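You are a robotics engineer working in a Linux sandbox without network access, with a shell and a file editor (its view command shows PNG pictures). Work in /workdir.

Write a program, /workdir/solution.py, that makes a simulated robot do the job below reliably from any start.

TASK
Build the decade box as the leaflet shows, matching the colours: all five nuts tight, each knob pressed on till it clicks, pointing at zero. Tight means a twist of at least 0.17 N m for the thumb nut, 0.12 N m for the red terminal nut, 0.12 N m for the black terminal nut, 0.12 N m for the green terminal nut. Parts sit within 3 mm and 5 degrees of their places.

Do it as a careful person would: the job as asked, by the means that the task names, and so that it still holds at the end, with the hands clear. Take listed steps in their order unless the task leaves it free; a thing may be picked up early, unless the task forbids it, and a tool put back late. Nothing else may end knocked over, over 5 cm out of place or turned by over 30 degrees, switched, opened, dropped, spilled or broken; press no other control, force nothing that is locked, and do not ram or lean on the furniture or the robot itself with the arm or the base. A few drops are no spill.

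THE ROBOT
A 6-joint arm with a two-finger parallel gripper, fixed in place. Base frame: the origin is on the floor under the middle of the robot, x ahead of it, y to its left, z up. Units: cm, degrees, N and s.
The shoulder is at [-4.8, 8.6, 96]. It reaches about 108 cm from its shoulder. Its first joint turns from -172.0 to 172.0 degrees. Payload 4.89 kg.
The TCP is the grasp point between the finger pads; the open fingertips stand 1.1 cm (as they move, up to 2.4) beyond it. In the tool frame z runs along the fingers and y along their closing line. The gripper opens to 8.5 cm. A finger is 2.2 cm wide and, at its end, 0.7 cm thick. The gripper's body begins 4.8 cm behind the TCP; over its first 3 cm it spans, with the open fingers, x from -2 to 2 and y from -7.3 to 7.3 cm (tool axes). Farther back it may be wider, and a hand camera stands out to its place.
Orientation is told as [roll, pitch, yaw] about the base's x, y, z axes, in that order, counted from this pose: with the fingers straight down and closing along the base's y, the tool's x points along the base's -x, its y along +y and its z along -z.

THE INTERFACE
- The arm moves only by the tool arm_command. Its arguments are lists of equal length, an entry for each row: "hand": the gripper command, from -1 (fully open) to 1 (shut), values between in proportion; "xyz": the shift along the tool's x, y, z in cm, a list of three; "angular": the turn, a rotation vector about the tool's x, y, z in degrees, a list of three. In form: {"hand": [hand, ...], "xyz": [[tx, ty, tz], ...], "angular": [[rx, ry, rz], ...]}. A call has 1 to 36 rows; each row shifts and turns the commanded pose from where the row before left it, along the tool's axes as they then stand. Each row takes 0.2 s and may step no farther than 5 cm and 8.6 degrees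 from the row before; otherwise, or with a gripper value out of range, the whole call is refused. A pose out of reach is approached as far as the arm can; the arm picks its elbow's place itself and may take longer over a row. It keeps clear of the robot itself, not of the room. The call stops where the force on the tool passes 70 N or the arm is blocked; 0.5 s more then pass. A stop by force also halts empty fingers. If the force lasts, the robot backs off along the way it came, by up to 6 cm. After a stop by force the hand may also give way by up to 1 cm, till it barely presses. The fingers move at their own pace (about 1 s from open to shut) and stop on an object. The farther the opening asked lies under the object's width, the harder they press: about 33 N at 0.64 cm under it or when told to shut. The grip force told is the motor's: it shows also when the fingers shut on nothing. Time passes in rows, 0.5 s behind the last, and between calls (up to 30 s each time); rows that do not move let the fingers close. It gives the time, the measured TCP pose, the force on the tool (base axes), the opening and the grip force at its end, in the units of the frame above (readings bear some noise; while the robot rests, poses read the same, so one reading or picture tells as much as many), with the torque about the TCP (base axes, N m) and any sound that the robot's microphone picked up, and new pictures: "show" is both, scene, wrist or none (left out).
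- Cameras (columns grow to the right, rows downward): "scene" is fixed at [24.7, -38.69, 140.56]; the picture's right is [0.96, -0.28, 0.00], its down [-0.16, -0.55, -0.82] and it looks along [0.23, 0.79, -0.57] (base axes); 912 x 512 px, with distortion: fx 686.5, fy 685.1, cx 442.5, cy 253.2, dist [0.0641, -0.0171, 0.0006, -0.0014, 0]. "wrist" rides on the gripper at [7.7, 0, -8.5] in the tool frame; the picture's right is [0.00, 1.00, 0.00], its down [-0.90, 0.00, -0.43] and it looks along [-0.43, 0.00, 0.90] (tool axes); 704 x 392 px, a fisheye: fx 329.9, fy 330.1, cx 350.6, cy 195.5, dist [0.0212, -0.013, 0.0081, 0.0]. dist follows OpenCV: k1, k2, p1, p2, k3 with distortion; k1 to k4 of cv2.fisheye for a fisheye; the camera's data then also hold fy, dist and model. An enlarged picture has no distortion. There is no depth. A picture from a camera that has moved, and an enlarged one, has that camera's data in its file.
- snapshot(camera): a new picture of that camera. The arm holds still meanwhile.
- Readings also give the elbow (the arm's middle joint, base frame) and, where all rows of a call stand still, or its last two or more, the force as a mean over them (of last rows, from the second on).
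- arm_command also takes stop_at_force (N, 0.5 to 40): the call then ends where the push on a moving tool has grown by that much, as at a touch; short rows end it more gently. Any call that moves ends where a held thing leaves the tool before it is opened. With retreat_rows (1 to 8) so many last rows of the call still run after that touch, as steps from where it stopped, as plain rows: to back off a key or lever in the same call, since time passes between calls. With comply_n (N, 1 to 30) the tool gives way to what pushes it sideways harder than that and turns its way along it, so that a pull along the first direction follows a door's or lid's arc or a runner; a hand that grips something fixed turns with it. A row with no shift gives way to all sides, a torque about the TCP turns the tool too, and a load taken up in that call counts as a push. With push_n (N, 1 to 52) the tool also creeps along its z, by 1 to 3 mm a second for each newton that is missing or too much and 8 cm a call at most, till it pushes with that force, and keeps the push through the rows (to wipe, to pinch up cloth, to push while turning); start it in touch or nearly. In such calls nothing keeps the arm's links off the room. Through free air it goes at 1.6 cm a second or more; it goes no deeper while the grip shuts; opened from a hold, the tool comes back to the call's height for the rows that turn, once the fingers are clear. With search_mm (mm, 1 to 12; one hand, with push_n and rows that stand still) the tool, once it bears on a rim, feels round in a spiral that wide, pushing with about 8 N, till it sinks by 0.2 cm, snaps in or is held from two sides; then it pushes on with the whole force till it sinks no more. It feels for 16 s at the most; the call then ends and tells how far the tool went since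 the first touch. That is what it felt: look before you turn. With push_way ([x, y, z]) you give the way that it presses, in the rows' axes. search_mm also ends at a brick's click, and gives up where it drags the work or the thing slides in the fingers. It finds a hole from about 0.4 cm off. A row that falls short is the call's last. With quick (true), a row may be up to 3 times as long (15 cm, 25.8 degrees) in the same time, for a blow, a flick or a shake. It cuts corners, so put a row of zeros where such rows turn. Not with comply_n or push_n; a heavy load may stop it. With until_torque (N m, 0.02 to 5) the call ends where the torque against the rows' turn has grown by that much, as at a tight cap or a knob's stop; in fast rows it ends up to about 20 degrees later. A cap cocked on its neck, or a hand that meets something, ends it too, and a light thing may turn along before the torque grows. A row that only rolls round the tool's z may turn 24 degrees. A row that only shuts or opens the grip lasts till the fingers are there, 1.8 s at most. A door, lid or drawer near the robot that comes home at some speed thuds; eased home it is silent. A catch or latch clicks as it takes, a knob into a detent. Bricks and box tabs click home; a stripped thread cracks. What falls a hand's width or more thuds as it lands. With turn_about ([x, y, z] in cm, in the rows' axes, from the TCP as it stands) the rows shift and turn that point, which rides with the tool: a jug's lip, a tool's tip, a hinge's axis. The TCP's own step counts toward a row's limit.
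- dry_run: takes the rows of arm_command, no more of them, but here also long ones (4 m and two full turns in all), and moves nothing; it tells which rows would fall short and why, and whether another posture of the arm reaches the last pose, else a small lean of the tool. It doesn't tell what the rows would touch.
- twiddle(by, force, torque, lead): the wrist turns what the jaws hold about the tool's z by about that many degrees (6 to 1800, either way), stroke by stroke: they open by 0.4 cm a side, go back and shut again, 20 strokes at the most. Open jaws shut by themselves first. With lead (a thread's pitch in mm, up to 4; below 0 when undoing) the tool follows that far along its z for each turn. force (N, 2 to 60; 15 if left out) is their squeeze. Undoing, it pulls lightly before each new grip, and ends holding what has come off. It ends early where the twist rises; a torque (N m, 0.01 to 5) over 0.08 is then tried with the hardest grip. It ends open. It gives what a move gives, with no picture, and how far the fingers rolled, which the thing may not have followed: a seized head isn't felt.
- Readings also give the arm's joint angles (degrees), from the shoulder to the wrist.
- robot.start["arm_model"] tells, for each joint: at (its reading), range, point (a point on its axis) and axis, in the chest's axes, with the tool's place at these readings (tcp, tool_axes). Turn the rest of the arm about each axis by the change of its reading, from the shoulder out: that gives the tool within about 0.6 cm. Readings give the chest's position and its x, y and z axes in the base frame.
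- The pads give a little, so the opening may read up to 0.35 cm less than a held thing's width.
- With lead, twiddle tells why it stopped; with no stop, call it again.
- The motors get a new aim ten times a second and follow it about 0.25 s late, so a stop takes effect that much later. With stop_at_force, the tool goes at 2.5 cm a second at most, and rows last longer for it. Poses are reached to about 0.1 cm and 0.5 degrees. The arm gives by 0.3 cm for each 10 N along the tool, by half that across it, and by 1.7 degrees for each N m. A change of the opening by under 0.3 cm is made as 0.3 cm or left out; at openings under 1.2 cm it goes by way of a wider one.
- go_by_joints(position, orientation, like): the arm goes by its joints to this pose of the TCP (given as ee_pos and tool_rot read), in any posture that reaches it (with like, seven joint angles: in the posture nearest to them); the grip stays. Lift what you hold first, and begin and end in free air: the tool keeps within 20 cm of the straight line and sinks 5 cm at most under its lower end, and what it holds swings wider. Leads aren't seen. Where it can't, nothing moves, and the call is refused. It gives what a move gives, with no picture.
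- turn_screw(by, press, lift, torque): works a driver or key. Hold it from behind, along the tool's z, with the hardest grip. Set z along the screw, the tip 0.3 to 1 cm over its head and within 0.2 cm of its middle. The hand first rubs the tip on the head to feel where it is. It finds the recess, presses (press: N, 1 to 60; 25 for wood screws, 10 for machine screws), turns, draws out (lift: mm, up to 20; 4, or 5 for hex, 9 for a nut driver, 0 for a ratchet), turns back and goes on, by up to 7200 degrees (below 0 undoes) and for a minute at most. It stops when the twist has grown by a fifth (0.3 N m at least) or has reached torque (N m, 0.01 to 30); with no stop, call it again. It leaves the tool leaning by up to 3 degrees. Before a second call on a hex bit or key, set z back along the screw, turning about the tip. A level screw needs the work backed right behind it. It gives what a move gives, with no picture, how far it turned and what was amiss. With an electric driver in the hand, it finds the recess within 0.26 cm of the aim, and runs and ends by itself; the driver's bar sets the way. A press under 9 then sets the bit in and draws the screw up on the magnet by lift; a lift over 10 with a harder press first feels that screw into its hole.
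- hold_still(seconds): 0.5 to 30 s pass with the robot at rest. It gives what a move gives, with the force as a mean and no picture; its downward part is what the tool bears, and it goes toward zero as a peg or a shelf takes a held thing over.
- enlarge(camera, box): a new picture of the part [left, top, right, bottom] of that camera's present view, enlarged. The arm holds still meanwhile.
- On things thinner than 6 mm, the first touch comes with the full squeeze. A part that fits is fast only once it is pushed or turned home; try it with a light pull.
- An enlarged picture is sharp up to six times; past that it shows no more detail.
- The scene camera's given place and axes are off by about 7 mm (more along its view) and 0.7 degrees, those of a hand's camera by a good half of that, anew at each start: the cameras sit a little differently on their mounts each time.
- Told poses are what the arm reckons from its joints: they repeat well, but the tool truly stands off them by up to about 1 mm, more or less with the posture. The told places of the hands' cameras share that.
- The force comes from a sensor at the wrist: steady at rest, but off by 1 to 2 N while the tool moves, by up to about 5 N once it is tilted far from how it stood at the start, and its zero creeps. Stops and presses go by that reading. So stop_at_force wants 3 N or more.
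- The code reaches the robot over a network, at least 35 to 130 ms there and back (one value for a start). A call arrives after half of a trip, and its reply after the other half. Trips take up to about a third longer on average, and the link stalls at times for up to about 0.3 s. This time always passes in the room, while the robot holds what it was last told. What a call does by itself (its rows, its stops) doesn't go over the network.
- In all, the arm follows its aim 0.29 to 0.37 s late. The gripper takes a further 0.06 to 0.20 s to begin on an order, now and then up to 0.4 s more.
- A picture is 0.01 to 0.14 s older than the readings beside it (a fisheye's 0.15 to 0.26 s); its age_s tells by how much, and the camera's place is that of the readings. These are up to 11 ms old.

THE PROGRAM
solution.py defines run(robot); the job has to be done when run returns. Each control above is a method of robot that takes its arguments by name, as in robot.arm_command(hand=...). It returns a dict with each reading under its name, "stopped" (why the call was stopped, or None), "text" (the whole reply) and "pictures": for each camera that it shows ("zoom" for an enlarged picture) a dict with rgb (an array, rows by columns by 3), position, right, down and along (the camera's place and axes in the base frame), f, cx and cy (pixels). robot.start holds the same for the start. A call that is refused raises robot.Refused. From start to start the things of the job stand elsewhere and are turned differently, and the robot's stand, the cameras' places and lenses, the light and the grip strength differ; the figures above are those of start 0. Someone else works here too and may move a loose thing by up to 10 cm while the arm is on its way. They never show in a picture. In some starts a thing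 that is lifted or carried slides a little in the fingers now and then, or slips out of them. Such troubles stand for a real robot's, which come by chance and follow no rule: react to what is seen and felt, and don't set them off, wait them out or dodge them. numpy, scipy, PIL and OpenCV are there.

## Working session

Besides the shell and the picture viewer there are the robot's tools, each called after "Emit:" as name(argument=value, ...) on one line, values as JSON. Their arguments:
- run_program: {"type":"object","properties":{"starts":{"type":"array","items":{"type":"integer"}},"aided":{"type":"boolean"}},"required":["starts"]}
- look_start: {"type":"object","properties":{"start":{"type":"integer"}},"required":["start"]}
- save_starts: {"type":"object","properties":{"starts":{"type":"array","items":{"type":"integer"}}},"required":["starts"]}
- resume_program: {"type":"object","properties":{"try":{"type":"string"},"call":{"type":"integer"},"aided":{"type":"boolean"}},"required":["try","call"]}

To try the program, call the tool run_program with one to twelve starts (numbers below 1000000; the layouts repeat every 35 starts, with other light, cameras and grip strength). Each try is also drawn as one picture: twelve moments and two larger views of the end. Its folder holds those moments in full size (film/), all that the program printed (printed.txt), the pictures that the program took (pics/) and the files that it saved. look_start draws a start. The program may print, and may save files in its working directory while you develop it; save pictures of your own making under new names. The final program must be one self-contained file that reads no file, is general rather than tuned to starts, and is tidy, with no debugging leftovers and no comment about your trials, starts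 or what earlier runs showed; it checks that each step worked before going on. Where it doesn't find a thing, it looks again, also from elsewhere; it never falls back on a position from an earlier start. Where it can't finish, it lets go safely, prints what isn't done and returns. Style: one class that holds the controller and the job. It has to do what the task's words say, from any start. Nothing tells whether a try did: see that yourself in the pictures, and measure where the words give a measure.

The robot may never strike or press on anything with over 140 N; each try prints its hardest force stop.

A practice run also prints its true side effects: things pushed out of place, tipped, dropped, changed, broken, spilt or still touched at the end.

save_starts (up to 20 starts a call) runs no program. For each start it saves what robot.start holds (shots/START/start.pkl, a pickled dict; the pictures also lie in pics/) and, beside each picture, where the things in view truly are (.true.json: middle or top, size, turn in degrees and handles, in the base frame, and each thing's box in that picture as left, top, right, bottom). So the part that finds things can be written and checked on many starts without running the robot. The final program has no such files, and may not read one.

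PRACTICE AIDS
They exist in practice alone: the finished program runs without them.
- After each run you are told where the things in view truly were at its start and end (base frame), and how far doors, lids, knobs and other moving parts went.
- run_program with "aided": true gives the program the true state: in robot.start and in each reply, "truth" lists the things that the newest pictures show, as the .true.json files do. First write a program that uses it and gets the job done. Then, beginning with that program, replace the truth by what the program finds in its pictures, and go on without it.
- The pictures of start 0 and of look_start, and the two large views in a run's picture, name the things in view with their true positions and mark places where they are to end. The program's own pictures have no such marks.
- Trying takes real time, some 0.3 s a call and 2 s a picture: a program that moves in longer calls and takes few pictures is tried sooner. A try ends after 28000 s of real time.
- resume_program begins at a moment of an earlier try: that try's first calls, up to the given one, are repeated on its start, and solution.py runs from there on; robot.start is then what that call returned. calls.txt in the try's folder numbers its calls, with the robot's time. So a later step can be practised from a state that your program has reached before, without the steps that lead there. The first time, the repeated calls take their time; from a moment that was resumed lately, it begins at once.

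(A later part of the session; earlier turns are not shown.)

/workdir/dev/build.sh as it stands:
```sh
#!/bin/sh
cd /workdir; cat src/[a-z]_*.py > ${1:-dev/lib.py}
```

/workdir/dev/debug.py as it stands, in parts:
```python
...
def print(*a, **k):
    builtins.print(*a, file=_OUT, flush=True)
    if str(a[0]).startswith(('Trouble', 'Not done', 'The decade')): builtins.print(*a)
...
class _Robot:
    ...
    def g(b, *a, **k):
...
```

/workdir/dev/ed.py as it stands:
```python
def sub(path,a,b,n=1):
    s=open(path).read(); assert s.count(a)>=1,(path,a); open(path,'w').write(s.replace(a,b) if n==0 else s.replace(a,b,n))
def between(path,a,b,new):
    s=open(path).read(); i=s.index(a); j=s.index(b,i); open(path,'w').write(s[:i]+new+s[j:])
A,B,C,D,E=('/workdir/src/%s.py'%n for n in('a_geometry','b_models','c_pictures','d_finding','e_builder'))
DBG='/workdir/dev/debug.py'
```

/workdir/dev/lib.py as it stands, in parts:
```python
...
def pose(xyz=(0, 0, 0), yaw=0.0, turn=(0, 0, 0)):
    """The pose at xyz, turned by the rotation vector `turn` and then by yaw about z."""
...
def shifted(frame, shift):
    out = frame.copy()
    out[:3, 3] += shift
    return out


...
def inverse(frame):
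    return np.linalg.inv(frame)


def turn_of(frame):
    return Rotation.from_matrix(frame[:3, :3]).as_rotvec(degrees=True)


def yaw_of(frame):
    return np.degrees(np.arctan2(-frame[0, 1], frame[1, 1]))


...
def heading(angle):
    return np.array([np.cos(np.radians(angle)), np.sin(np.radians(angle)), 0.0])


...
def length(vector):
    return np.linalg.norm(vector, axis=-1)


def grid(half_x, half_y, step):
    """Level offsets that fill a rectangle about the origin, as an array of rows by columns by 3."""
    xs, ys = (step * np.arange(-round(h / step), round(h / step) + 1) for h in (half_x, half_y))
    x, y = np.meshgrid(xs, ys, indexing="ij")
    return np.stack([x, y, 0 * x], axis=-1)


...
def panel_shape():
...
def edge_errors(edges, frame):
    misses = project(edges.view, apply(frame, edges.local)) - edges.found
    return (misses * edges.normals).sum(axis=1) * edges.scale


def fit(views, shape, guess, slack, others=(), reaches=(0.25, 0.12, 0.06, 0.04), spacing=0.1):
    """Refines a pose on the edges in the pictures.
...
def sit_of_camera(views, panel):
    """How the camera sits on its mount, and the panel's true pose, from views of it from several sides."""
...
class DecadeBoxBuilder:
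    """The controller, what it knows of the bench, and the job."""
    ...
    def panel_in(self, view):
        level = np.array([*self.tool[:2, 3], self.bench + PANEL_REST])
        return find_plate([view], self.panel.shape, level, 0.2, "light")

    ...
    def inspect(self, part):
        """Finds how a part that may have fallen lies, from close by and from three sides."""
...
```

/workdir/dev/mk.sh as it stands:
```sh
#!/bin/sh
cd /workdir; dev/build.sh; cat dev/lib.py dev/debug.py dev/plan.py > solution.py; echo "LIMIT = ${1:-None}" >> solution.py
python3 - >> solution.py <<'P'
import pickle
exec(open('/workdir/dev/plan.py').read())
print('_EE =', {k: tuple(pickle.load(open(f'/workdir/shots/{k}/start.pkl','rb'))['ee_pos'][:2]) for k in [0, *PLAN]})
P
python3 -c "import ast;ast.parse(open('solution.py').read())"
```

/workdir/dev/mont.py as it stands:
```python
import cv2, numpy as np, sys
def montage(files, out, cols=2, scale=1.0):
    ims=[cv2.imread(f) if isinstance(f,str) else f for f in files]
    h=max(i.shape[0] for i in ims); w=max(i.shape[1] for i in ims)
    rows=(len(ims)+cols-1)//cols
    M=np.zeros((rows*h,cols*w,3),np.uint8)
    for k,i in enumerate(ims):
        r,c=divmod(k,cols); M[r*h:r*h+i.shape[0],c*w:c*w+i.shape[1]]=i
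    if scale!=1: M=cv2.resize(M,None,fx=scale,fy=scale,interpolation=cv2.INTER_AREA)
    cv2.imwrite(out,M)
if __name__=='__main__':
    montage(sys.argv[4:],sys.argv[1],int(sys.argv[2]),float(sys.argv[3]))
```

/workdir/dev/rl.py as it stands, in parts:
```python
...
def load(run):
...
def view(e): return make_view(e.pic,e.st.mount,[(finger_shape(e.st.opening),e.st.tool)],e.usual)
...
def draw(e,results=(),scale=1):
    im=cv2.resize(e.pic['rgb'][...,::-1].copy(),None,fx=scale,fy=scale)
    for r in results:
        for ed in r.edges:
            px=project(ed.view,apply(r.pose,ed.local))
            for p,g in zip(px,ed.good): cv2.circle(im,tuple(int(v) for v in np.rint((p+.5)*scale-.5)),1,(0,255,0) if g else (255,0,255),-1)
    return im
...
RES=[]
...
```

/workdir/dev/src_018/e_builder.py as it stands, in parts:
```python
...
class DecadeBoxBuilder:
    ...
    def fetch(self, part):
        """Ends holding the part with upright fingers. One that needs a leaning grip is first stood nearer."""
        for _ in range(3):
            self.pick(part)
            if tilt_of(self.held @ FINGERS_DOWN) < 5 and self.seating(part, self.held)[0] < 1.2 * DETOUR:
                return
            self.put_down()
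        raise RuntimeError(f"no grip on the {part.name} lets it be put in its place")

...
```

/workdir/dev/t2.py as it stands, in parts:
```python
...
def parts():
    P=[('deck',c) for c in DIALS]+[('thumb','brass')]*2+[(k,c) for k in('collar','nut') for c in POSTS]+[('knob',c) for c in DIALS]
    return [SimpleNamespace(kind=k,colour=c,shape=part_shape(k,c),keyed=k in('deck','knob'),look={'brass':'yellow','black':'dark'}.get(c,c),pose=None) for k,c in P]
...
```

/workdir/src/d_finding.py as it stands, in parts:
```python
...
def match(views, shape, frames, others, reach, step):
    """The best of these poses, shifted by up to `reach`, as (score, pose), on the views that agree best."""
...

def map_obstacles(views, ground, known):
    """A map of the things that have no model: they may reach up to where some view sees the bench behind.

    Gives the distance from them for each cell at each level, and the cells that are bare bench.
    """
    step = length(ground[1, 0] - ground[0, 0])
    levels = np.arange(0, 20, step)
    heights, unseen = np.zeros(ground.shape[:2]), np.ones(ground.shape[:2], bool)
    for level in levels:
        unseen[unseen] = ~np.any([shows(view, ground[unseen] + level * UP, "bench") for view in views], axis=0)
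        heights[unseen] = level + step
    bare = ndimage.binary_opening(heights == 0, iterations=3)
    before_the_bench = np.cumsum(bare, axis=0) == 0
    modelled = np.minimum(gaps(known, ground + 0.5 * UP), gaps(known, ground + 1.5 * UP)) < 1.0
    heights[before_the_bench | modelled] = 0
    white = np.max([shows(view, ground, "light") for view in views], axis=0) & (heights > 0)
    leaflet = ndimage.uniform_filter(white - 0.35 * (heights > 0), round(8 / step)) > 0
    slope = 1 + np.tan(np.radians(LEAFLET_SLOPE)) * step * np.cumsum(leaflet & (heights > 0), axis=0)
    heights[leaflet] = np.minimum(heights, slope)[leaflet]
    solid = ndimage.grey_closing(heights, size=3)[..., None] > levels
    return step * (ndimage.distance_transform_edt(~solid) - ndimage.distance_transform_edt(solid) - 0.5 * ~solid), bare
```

```bash
cd /workdir/dev && cat > _a.py <<'E'
from rl import *
import lib
run='024_start41'; L=load(run); k=41
s=pickle.load(open(f'/workdir/shots/{k}/start.pkl','rb')); b=DecadeBoxBuilder(SimpleNamespace(start=s))
cal=[e for e in L if e.tag=='calibrate']; ref=next(e for e in L if e.tag=='survey').st
views=[view(e) for e in cal]; b.tool=cal[1].st.tool
print('ref mount',ref.mount[:3,3],turn_of(ref.mount),'panel',ref.parts[4][1][:3,3],yaw_of(ref.parts[4][1]))
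for name,g in(('old',cal[0].st.parts[4][1]),('side0',b.panel_in(views[0])),('side1',b.panel_in(views[1]))):
    views=[view(e) for e in cal]; RES.clear(); m,p=sit_of_camera(views,g)
    print(name,'guess',g[:3,3],round(yaw_of(g),1),'mount',m[:3,3],turn_of(m),'panel',p[:3,3])
    for r in RES: print('    share %.2f n %d'%(r.share,sum(len(e.local) for e in r.edges)),r.pose[:3,3],turn_of(inverse(p)@r.pose))
    if name=='side0': ims=[cv2.resize(draw(e,[SimpleNamespace(pose=p,edges=r.edges)]),(440,440 if e.pic['rgb'].shape[0]>500 else 245)) for e,r in zip(cal,RES)]
ims=[cv2.copyMakeBorder(i,0,440-i.shape[0],0,0,cv2.BORDER_CONSTANT) for i in ims]
cv2.imwrite('/workdir/view/a.png',np.vstack([np.hstack(ims[:3]),np.hstack(ims[3:])]))
E
OMP_NUM_THREADS=1 python3 _a.py
```

```text
ref mount [-0.027  0.623 -0.079] [-0.451  0.621  0.117] panel [49.583 51.408 75.392] -88.31461349507127
old guess [49.166 50.695 74.379] -88.3 mount [-0.027  0.623 -0.079] [-0.451  0.621  0.117] panel [49.583 51.408 75.392]
    share 0.90 n 730 [49.273 50.42  75.261] [ 0.439 -0.669 -0.18 ]
    share 0.90 n 866 [49.441 50.368 74.892] [-0.188 -1.091 -0.142]
    share 0.94 n 845 [49.335 50.549 75.039] [ 0.341 -0.748 -0.164]
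    share 0.97 n 730 [48.99  51.709 74.854] [-0.723  0.14  -0.289]
    share 0.97 n 697 [49.244 50.648 75.259] [-0.153 -0.638  0.072]
    share 0.98 n 754 [50.245 51.315 74.863] [ 0.77   0.329 -0.392]
side0 guess [49.209 50.408 75.372] -88.1 mount [ 0.615  0.52  -0.141] [-0.468  0.608  0.109] panel [49.031 51.733 75.419]
    share 0.91 n 730 [49.271 50.418 75.265] [ 0.438 -0.595 -0.145]
    share 0.90 n 866 [49.442 50.368 74.893] [-0.181 -1.092 -0.153]
    share 0.94 n 845 [49.335 50.549 75.039] [ 0.341 -0.748 -0.171]
    share 0.44 n 749 [48.995 50.255 75.017] [-1.876 -0.026 -0.333]
    share 0.97 n 697 [49.244 50.648 75.259] [-0.155 -0.639  0.065]
    share 0.13 n 752 [48.692 50.771 75.209] [-1.418  1.958  1.228]
side1 guess [49.43  50.285 74.802] -88.6 mount [-0.012  0.633 -0.046] [-0.393  0.613  0.12 ] panel [49.568 51.4   75.354]
    share 0.91 n 730 [49.27  50.418 75.266] [ 0.428 -0.616 -0.139]
    share 0.90 n 866 [49.442 50.367 74.895] [-0.169 -1.093 -0.131]
    share 0.94 n 845 [49.335 50.549 75.039] [ 0.342 -0.747 -0.153]
    share 0.46 n 743 [49.    50.78  74.923] [-1.232  0.062 -0.297]
    share 0.97 n 697 [49.244 50.649 75.259] [-0.146 -0.64   0.083]
    share 0.98 n 754 [50.245 51.315 74.863] [ 0.769  0.329 -0.381]
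```

View /workdir/view/a.png

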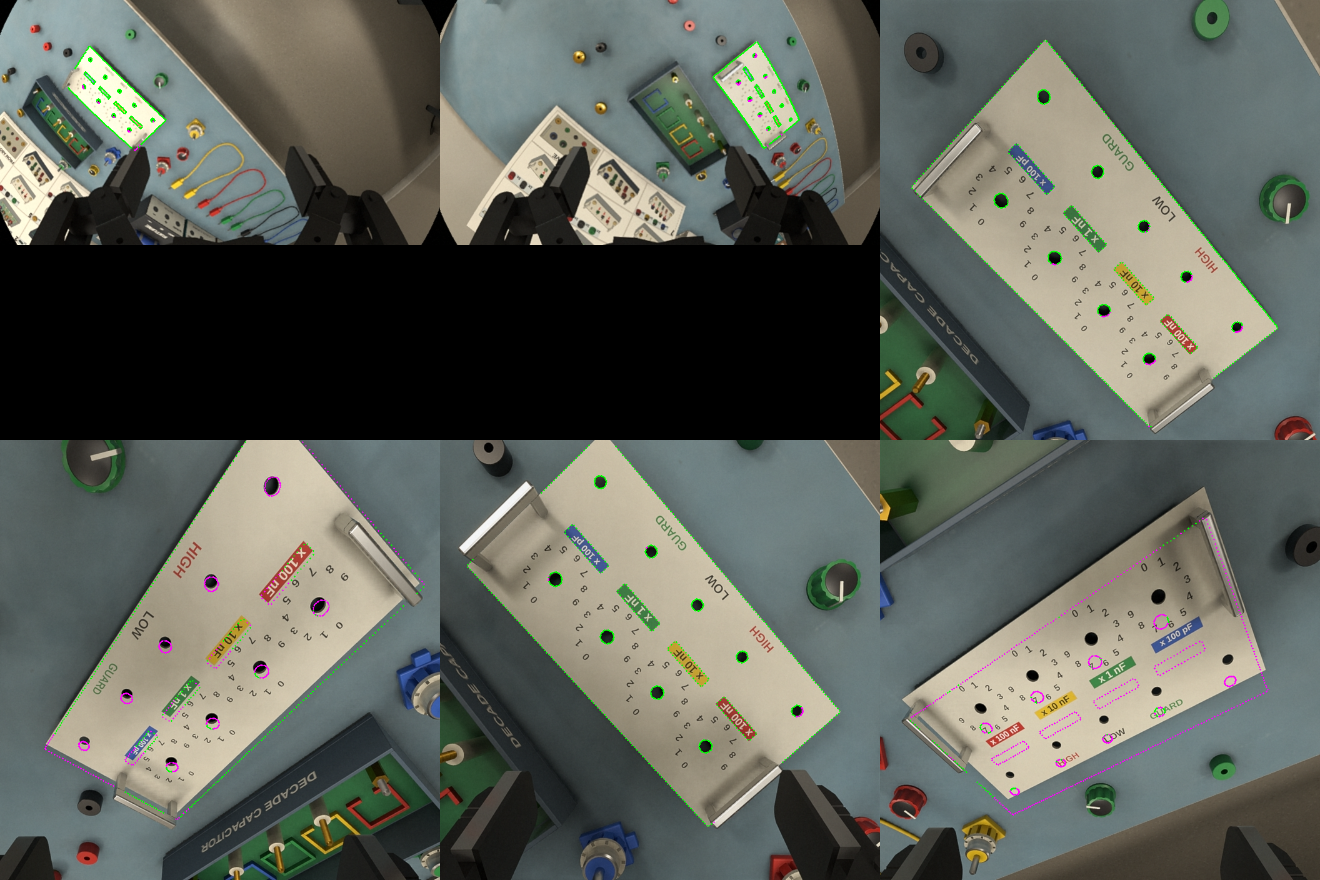

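```bash
cd /workdir/dev && cat > _e.py <<'E'
from ed import *
between(D,"    shape = panel_shape()\n    fits","        raise RuntimeError(\"the panel wasn't seen clearly",'''    shape, seen = panel_shape(), []
    for view in views:
        guess = match([view], shape, [panel], (), 3.6, 0.3)[1]
        result = fit([view], shape, guess, (2, 2, 2, 3, 3, 3), (), (1.0, 0.6, 0.3, 0.12, 0.06, 0.04), 0.2)
        seen += result.edges if result.share > 0.6 else []
    if len(seen) < len(views) - 1:
''')
E
python3 _e.py; cd .. && dev/build.sh && python3 dev/lint.py; cd dev; cat > _a.py <<'E'
from rl import *
import glob,multiprocessing as mp
def one(run):
    L=load(run); k=int(run.split('start')[1])
    if k==25: return run
    s=pickle.load(open(f'/workdir/shots/{k}/start.pkl','rb')); cal=[e for e in L if e.tag=='calibrate']; ref=next(e for e in L if e.tag=='survey').st
    rng=np.random.default_rng(k); out='%s |m|=%.2f'%(run,length(ref.mount[:3,3]))
    for trial in range(2):
        # a true mount that is large in a random direction
        u=rng.normal(size=3); w=rng.normal(size=3); true=ref.mount if trial==0 else pose(0.9*u/length(u),turn=1.0*w/length(w))
        views=[view(e) for e in cal]
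        for v in views: v.told=v.told@ref.mount@inverse(true); v.frame=v.told.copy()
        b=DecadeBoxBuilder(SimpleNamespace(start=s)); b.tool=cal[1].st.tool; g=b.panel_in(views[0]); RES.clear()
        try:
            m,p=sit_of_camera(views,g); d=inverse(true)@m
            out+=' | %.3f cm %.3f deg, least share %.2f'%(length(d[:3,3]),length(turn_of(d)),min(r.share for r in RES))
        except RuntimeError as e: out+=' | FAIL '+str([round(r.share,2) for r in RES])
    return out
if __name__=='__main__':
    runs=[p.split('/')[-1] for p in sorted(glob.glob('/workdir/runs/02[47]_*'))]
    for s in mp.Pool(2).imap(one,runs): print(s,flush=True)
E
OMP_NUM_THREADS=1 timeout 570 python3 _a.py
```

```text
unused fn run
1619 lines
024_start106 |m|=0.85 | 0.004 cm 0.005 deg, least share 0.85 | 0.054 cm 0.092 deg, least share 0.34
024_start113 |m|=0.23 | 0.150 cm 0.175 deg, least share 0.41 | 0.049 cm 0.116 deg, least share 0.43
024_start117 |m|=0.89 | 0.000 cm 0.000 deg, least share 0.79 | 0.001 cm 0.001 deg, least share 0.79
024_start121 |m|=0.36 | 0.000 cm 0.001 deg, least share 0.89 | 0.153 cm 0.166 deg, least share 0.45
024_start123 |m|=0.36 | 0.001 cm 0.002 deg, least share 0.88 | 0.000 cm 0.001 deg, least share 0.89
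024_start39 |m|=0.43 | 0.001 cm 0.002 deg, least share 0.87 | 0.002 cm 0.004 deg, least share 0.86
024_start41 |m|=0.63 | 0.001 cm 0.001 deg, least share 0.90 | 0.001 cm 0.002 deg, least share 0.90
024_start43 |m|=0.37 | 0.000 cm 0.003 deg, least share 0.59 | 0.000 cm 0.002 deg, least share 0.58
024_start72 |m|=0.16 | 0.001 cm 0.001 deg, least share 0.73 | 0.297 cm 0.361 deg, least share 0.36
024_start77 |m|=0.87 | 0.000 cm 0.001 deg, least share 0.80 | 0.000 cm 0.000 deg, least share 0.80
024_start83 |m|=0.40 | 0.001 cm 0.002 deg, least share 0.89 | 0.001 cm 0.001 deg, least share 0.89
024_start84 |m|=0.69 | 0.069 cm 0.068 deg, least share 0.41 | 0.000 cm 0.000 deg, least share 0.89
027_start20 |m|=0.67 | 0.001 cm 0.001 deg, least share 0.86 | 0.001 cm 0.002 deg, least share 0.86
027_start21 |m|=0.38 | 0.003 cm 0.005 deg, least share 0.82 | 0.002 cm 0.002 deg, least share 0.83
027_start22 |m|=0.37 | 0.001 cm 0.001 deg, least share 0.83 | 0.017 cm 0.019 deg, least share 0.51
027_start23 |m|=0.58 | 0.000 cm 0.001 deg, least share 0.90 | 0.000 cm 0.001 deg, least share 0.90
027_start24 |m|=0.23 | 0.000 cm 0.001 deg, least share 0.92 | 0.048 cm 0.095 deg, least share 0.36
027_start25
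027_start26 |m|=1.01 | 0.000 cm 0.001 deg, least share 0.91 | 0.001 cm 0.002 deg, least share 0.91
027_start27 |m|=1.11 | 0.000 cm 0.000 deg, least share 0.90 | 0.001 cm 0.001 deg, least share 0.90
027_start28 |m|=0.67 | 0.001 cm 0.007 deg, least share 0.83 | 0.001 cm 0.001 deg, least share 0.82
027_start29 |m|=0.42 | 0.000 cm 0.001 deg, least share 0.91 | FAIL [np.float64(0.91), np.float64(0.91), np.float64(0.92), np.float64(0.45), np.float64(0.95), np.float64(0.44)]
027_start30 |m|=0.35 | 0.001 cm 0.001 deg, least share 0.77 | 0.002 cm 0.002 deg, least share 0.77
027_start31 |m|=0.49 | 0.000 cm 0.002 deg, least share 0.88 | 0.039 cm 0.050 deg, least share 0.38
```

```bash
cd /workdir/dev && cat > _e.py <<'E'
from ed import *
between(D,"def sit_of_camera(","        raise RuntimeError(\"the panel wasn't seen clearly",'''def lock_on(view, shape, guess):
    """The best fit from starts ever farther round the guess, which may be a few centimetres off."""
    fits = []
    for offset in sorted(grid(2.4, 2.4, 1.2).reshape(-1, 3), key=length):
        fits.append(fit([view], shape, shifted(guess, offset), (2, 2, 2, 3, 3, 3), (),
                        (1.0, 0.6, 0.3, 0.12, 0.06, 0.04), 0.2))
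        if fits[-1].share > 0.7:
            break
    return max(fits, key=lambda result: result.share)


def sit_of_camera(views, panel):
    """How the camera sits on its mount, and the panel's true pose, from views of it from several sides."""
    fits = [lock_on(view, panel_shape(), panel) for view in views]
    seen = [result.edges[0] for result in fits if result.share > 0.55]
    if len(seen) < len(views) - 1:
''')
E
python3 _e.py; cd .. && dev/build.sh && python3 dev/lint.py; cd dev; python3 - <<'E'
s=open('_a.py').read()
s=s.replace("RES.clear()\n","RES.clear(); import lib; lo=lib.lock_on; F=[]; lib.lock_on=lambda *a:(F.append(lo(*a)),F[-1])[1]\n")
s=s.replace("out+=' | %.3f cm %.3f deg, least share %.2f'%(length(d[:3,3]),length(turn_of(d)),min(r.share for r in RES))","out+=' | %.3f cm %.3f deg, least %.2f fits %d'%(length(d[:3,3]),length(turn_of(d)),min(r.share for r in F),len(RES))")
s=s.replace("str([round(r.share,2) for r in RES])","str([round(r.share,2) for r in F])\n        lib.lock_on=lo").replace("range(2)","range(3)").replace("0.9*u","1.2*u")
open('_a.py','w').write(s)
E
OMP_NUM_THREADS=1 timeout 570 python3 _a.py
```

```text
unused fn run
1627 lines
024_start106 |m|=0.85 | 0.001 cm 0.004 deg, least 0.85 fits 6 | 0.000 cm 0.003 deg, least 0.85 fits 6 | 0.002 cm 0.008 deg, least 0.85 fits 25
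024_start113 |m|=0.23 | 0.000 cm 0.001 deg, least 0.90 fits 6 | 0.000 cm 0.001 deg, least 0.90 fits 6 | 0.000 cm 0.001 deg, least 0.90 fits 13
024_start117 |m|=0.89 | 0.001 cm 0.001 deg, least 0.79 fits 6 | 0.001 cm 0.003 deg, least 0.78 fits 6 | 0.002 cm 0.003 deg, least 0.78 fits 6
024_start121 |m|=0.36 | 0.000 cm 0.001 deg, least 0.89 fits 6 | 0.000 cm 0.001 deg, least 0.89 fits 6 | 0.001 cm 0.001 deg, least 0.89 fits 12
024_start123 |m|=0.36 | 0.001 cm 0.002 deg, least 0.88 fits 6 | 0.001 cm 0.002 deg, least 0.89 fits 10 | 0.001 cm 0.002 deg, least 0.89 fits 10
024_start39 |m|=0.43 | 0.000 cm 0.001 deg, least 0.86 fits 6 | 0.002 cm 0.004 deg, least 0.86 fits 6 | 0.000 cm 0.004 deg, least 0.86 fits 6
024_start41 |m|=0.63 | 0.001 cm 0.001 deg, least 0.90 fits 13 | 0.002 cm 0.003 deg, least 0.90 fits 7 | 0.003 cm 0.011 deg, least 0.89 fits 17
024_start43 |m|=0.37 | 0.018 cm 0.106 deg, least 0.59 fits 54 | 0.018 cm 0.096 deg, least 0.59 fits 54 | 0.019 cm 0.100 deg, least 0.59 fits 60
024_start72 |m|=0.16 | 0.001 cm 0.001 deg, least 0.73 fits 6 | 0.001 cm 0.001 deg, least 0.73 fits 10 | 0.001 cm 0.001 deg, least 0.73 fits 17
024_start77 |m|=0.87 | 0.000 cm 0.000 deg, least 0.80 fits 6 | 0.001 cm 0.002 deg, least 0.80 fits 6 | 0.000 cm 0.001 deg, least 0.80 fits 6
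024_start83 |m|=0.40 | 0.000 cm 0.001 deg, least 0.89 fits 6 | 0.001 cm 0.002 deg, least 0.89 fits 6 | 0.001 cm 0.004 deg, least 0.89 fits 10
024_start84 |m|=0.69 | 0.000 cm 0.001 deg, least 0.89 fits 6 | 0.000 cm 0.001 deg, least 0.89 fits 6 | 0.001 cm 0.001 deg, least 0.89 fits 6
027_start20 |m|=0.67 | 0.001 cm 0.001 deg, least 0.86 fits 6 | 0.001 cm 0.003 deg, least 0.87 fits 13 | 0.001 cm 0.001 deg, least 0.87 fits 6
027_start21 |m|=0.38 | 0.002 cm 0.004 deg, least 0.82 fits 6 | 0.001 cm 0.003 deg, least 0.82 fits 9 | 0.002 cm 0.004 deg, least 0.82 fits 6
027_start22 |m|=0.37 | 0.000 cm 0.001 deg, least 0.84 fits 6 | 0.000 cm 0.001 deg, least 0.84 fits 20 | 0.001 cm 0.002 deg, least 0.83 fits 13
027_start23 |m|=0.58 | 0.000 cm 0.001 deg, least 0.90 fits 6 | 0.000 cm 0.003 deg, least 0.90 fits 10 | 0.000 cm 0.000 deg, least 0.90 fits 14
027_start24 |m|=0.23 | 0.000 cm 0.001 deg, least 0.92 fits 6 | 0.000 cm 0.001 deg, least 0.92 fits 6 | 0.000 cm 0.001 deg, least 0.92 fits 6
027_start25
027_start26 |m|=1.01 | 0.000 cm 0.000 deg, least 0.91 fits 6 | 0.001 cm 0.003 deg, least 0.91 fits 6 | 0.001 cm 0.002 deg, least 0.91 fits 7
027_start27 |m|=1.11 | 0.000 cm 0.001 deg, least 0.90 fits 6 | 0.001 cm 0.001 deg, least 0.90 fits 18 | 0.001 cm 0.002 deg, least 0.90 fits 12
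027_start28 |m|=0.67 | 0.001 cm 0.007 deg, least 0.83 fits 6 | 0.001 cm 0.011 deg, least 0.83 fits 6 | 0.000 cm 0.001 deg, least 0.81 fits 6
027_start29 |m|=0.42 | 0.000 cm 0.001 deg, least 0.91 fits 6 | 0.000 cm 0.001 deg, least 0.91 fits 12 | 0.001 cm 0.001 deg, least 0.91 fits 12
027_start30 |m|=0.35 | 0.001 cm 0.001 deg, least 0.77 fits 6 | 0.001 cm 0.001 deg, least 0.77 fits 6 | 0.002 cm 0.004 deg, least 0.78 fits 10
027_start31 |m|=0.49 | 0.000 cm 0.001 deg, least 0.88 fits 6 | 0.000 cm 0.000 deg, least 0.88 fits 21 | 0.000 cm 0.001 deg, least 0.88 fits 28
```

```bash
cd /workdir/dev && cat > _e.py <<'E'
from ed import *
between(D,"def sit_of_camera(","def map_obstacles(",'''def sit_of_camera(views, panel):
    """How the camera sits on its mount, and the panel's true pose, from views of it from several sides."""
    def unpack(values):
        return pose(values[:3], turn=values[3:6]), panel @ pose(values[6:9], values[9])

    def errors(values):
        mount, frame = unpack(values)
        for edges in seen:
            edges.view.frame = edges.view.told @ mount
        return [(edge_errors(edges, frame) / np.maximum(edges.scale, 0.03))[edges.good] for edges in seen]

    fits = [lock_on(view, panel_shape(), panel) for view in views]
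    seen = [result.edges[0] for result in fits if result.share > 0.45]
    if len(seen) < len(views) - 1:
        raise RuntimeError("the panel wasn't seen clearly enough to calibrate the camera")
    best = least_squares(lambda values: np.concatenate([*errors(values), values[:6]]), np.zeros(10), loss="soft_l1").x
    if max(abs(misses).mean() for misses in errors(best)) > 4:
        raise RuntimeError("the views of the panel don't agree")
    return unpack(best)


''')
E
python3 _e.py; cd .. && dev/build.sh && python3 dev/lint.py; cd dev; cp _a.py t9.py; cat > _a.py <<'E'
from rl import *
import glob,multiprocessing as mp,lib,inspect
src=inspect.getsource(lib.sit_of_camera).replace('    if max(abs(misses)','    global WORST; WORST=max(abs(misses).mean() for misses in errors(best))\n    if 0 and max(abs(misses)')
exec(src,lib.__dict__)
def one(run):
    L=load(run); k=int(run.split('start')[1])
    if k==25: return run
    cal=[e for e in L if e.tag=='calibrate']; ref=next(e for e in L if e.tag=='survey').st
    rng=np.random.default_rng(k); out=run
    for first,dist in((6,0),(rng.integers(2,6),1.0),(rng.integers(2,6),2.5)):
        views=[view(e) for e in cal]; d=dist*heading(rng.uniform(0,360))
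        for v in views[first:]: v.told=shifted(v.told,d); v.frame=v.told.copy()
        try:
            m,p=lib.sit_of_camera(views,cal[0].st.parts[4][1]); out+=' | worst %.1f off %.2f'%(lib.WORST,length((inverse(ref.mount)@m)[:3,3]))
        except RuntimeError as e: out+=' | raised'
    return out
if __name__=='__main__':
    runs=[p.split('/')[-1] for p in sorted(glob.glob('/workdir/runs/02[467]_*'))]
    for s in mp.Pool(2).imap(one,runs): print(s,flush=True)
E
OMP_NUM_THREADS=1 timeout 570 python3 _a.py
```

```text
unused fn run
1628 lines
024_start106 | worst 0.6 off 0.00 | worst 5.8 off 1.54 | worst 22.1 off 1.68
024_start113 | worst 0.7 off 0.00 | worst 2.4 off 1.65 | worst 14.5 off 0.08
024_start117 | worst 0.5 off 0.00 | worst 7.9 off 0.09 | worst 9.2 off 3.27
024_start121 | worst 0.6 off 0.00 | worst 5.1 off 0.96 | worst 14.1 off 4.46
024_start123 | worst 0.6 off 0.00 | worst 3.9 off 0.06 | worst 14.3 off 3.36
024_start39 | worst 0.5 off 0.00 | worst 6.1 off 1.02 | worst 25.2 off 3.75
024_start41 | worst 0.5 off 0.00 | worst 7.3 off 1.53 | worst 5.4 off 3.67
024_start43 | worst 0.9 off 0.02 | worst 3.1 off 1.86 | worst 20.4 off 4.06
024_start72 | worst 0.9 off 0.00 | worst 1.3 off 1.56 | worst 11.5 off 2.98
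024_start77 | worst 0.6 off 0.00 | worst 3.9 off 0.36 | worst 23.9 off 2.52
024_start83 | worst 0.5 off 0.00 | worst 7.1 off 1.59 | worst 11.2 off 2.49
024_start84 | worst 0.5 off 0.00 | worst 9.3 off 1.43 | worst 11.4 off 4.14
026_start0 | worst 0.6 off 0.00 | worst 8.1 off 0.58 | worst 9.4 off 4.41
026_start10 | worst 0.5 off 0.00 | worst 2.8 off 1.33 | worst 8.7 off 3.86
026_start11 | worst 0.5 off 0.00 | worst 7.7 off 0.10 | worst 16.7 off 0.26
026_start117 | worst 0.5 off 0.00 | worst 8.0 off 0.09 | worst 8.8 off 3.33
026_start16 | worst 0.6 off 0.00 | worst 5.5 off 1.75 | worst 9.9 off 3.64
026_start17 | worst 0.5 off 0.00 | worst 5.2 off 1.70 | worst 13.2 off 3.10
026_start19 | worst 0.5 off 0.00 | worst 7.7 off 1.40 | worst 6.6 off 3.96
026_start3 | worst 0.6 off 0.00 | worst 1.0 off 1.49 | worst 18.0 off 0.13
026_start39 | worst 0.5 off 0.00 | worst 6.3 off 1.04 | worst 24.8 off 3.85
026_start5 | worst 0.5 off 0.00 | worst 2.7 off 1.83 | worst 2.9 off 3.58
026_start77 | worst 0.5 off 0.00 | worst 4.1 off 0.33 | worst 23.9 off 2.61
026_start84 | worst 0.4 off 0.00 | worst 8.8 off 1.38 | worst 11.2 off 4.13
027_start20 | worst 0.5 off 0.00 | worst 7.4 off 0.81 | worst 8.4 off 4.07
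027_start21 | worst 0.7 off 0.00 | worst 2.8 off 1.53 | worst 13.9 off 3.28
027_start22 | worst 0.5 off 0.00 | worst 5.9 off 0.95 | worst 5.7 off 4.55
027_start23 | worst 0.4 off 0.00 | worst 6.7 off 0.08 | worst 16.8 off 4.16
027_start24 | worst 0.5 off 0.00 | worst 2.4 off 1.85 | worst 6.9 off 4.59
027_start25
027_start26 | worst 0.5 off 0.00 | worst 6.5 off 1.00 | worst 7.8 off 3.41
027_start27 | worst 0.7 off 0.00 | worst 7.0 off 0.08 | worst 19.9 off 3.74
```

```bash
cd /workdir && sed -i 's/for misses in errors(best)) > 4:/for misses in errors(best)) > 2.2:/' src/d_finding.py && dev/mk.sh && python3 dev/lint.py && grep -n "> 2.2" solution.py && sed -n '/def first_looks/,/def survey/p' solution.py && rm -rf dev/src_028 && cp -r src dev/src_028
```

```text
unused fn run
1628 lines
441:    ratio, clipped = rgb / mat, rgb > 252
791:    if max(abs(misses).mean() for misses in errors(best)) > 2.2:
    def first_looks(self):
        """The scene camera's picture, then wrist pictures from far and near, round where that camera points."""
        scene = self.robot.start["pictures"]["scene"]
        yield make_view(scene, np.eye(4))
        eye, along = np.array(scene["position"]), np.array(scene["along"])
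        spot = eye + along * (self.bench - eye[2]) / along[2]
        for way in bearing_of(spot - self.shoulder) + np.array([0, 25, -25, 50, -50]):
            for radius in (56, 38):
                yield self.look_from(self.shoulder + radius * heading(way), way)

    def panel_in(self, view):
        level = np.array([*self.tool[:2, 3], self.bench + PANEL_REST])
        return find_plate([view], self.panel.shape, level, 0.2, "light")

    def find_panel(self):
        """Looks till the panel is seen, and is seen there again from one side or the other. Gives those views."""
        for guess in map(self.panel_in, self.first_looks()):
            if guess is None:
                continue
            middle, way = guess[:3, 3], bearing_of(guess[:3, 3] - self.shoulder)
            views = [self.look_from(middle - 5 * heading(way) + side * heading(way + 90), way) for side in (22, -22)]
            for seen in map(self.panel_in, views):
                if seen is not None and close(guess, seen, 6, 10):
                    self.panel.pose = seen
                    return views
        raise RuntimeError("the dial panel wasn't found")

    def calibrate(self, views):
        """Measures the camera's mount and the bench's height on the panel, from these views and closer ones."""
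        middle, way = self.panel.pose[:3, 3], bearing_of(self.panel.pose[:3, 3] - self.shoulder)
        for swing, tilt, distance in ((0, 0, 38), (-100, -15, 27), (0, 20, 23), (100, -15, 27)):
            tool = pose(yaw=way + swing, turn=(0, tilt, 0)) @ FINGERS_DOWN
            camera = tool @ self.camera @ pose(turn=(14, 0, 0))
            self.travel(self.drawn_in(shifted(tool, middle - distance * camera[:3, 2] - camera[:3, 3])))
            views.append(self.zoom_on(self.panel.shape[:1], self.panel.pose, 1.5))
        self.mount, self.panel.pose = sit_of_camera(views, self.panel.pose)
        self.bench, self.rest = self.panel.pose[2, 3] - PANEL_REST, self.panel.pose
        outward = yaw_of(self.panel.pose) + 90
        outward += 180 * (abs(wrap(outward - way)) > 90)
        self.site = pose([*self.panel.pose[:2, 3], self.bench], outward) @ pose([12, 0, 0])
        self.ground = apply(self.site, grid(42, 58, 0.5))

    def survey(self, wide=False):
```

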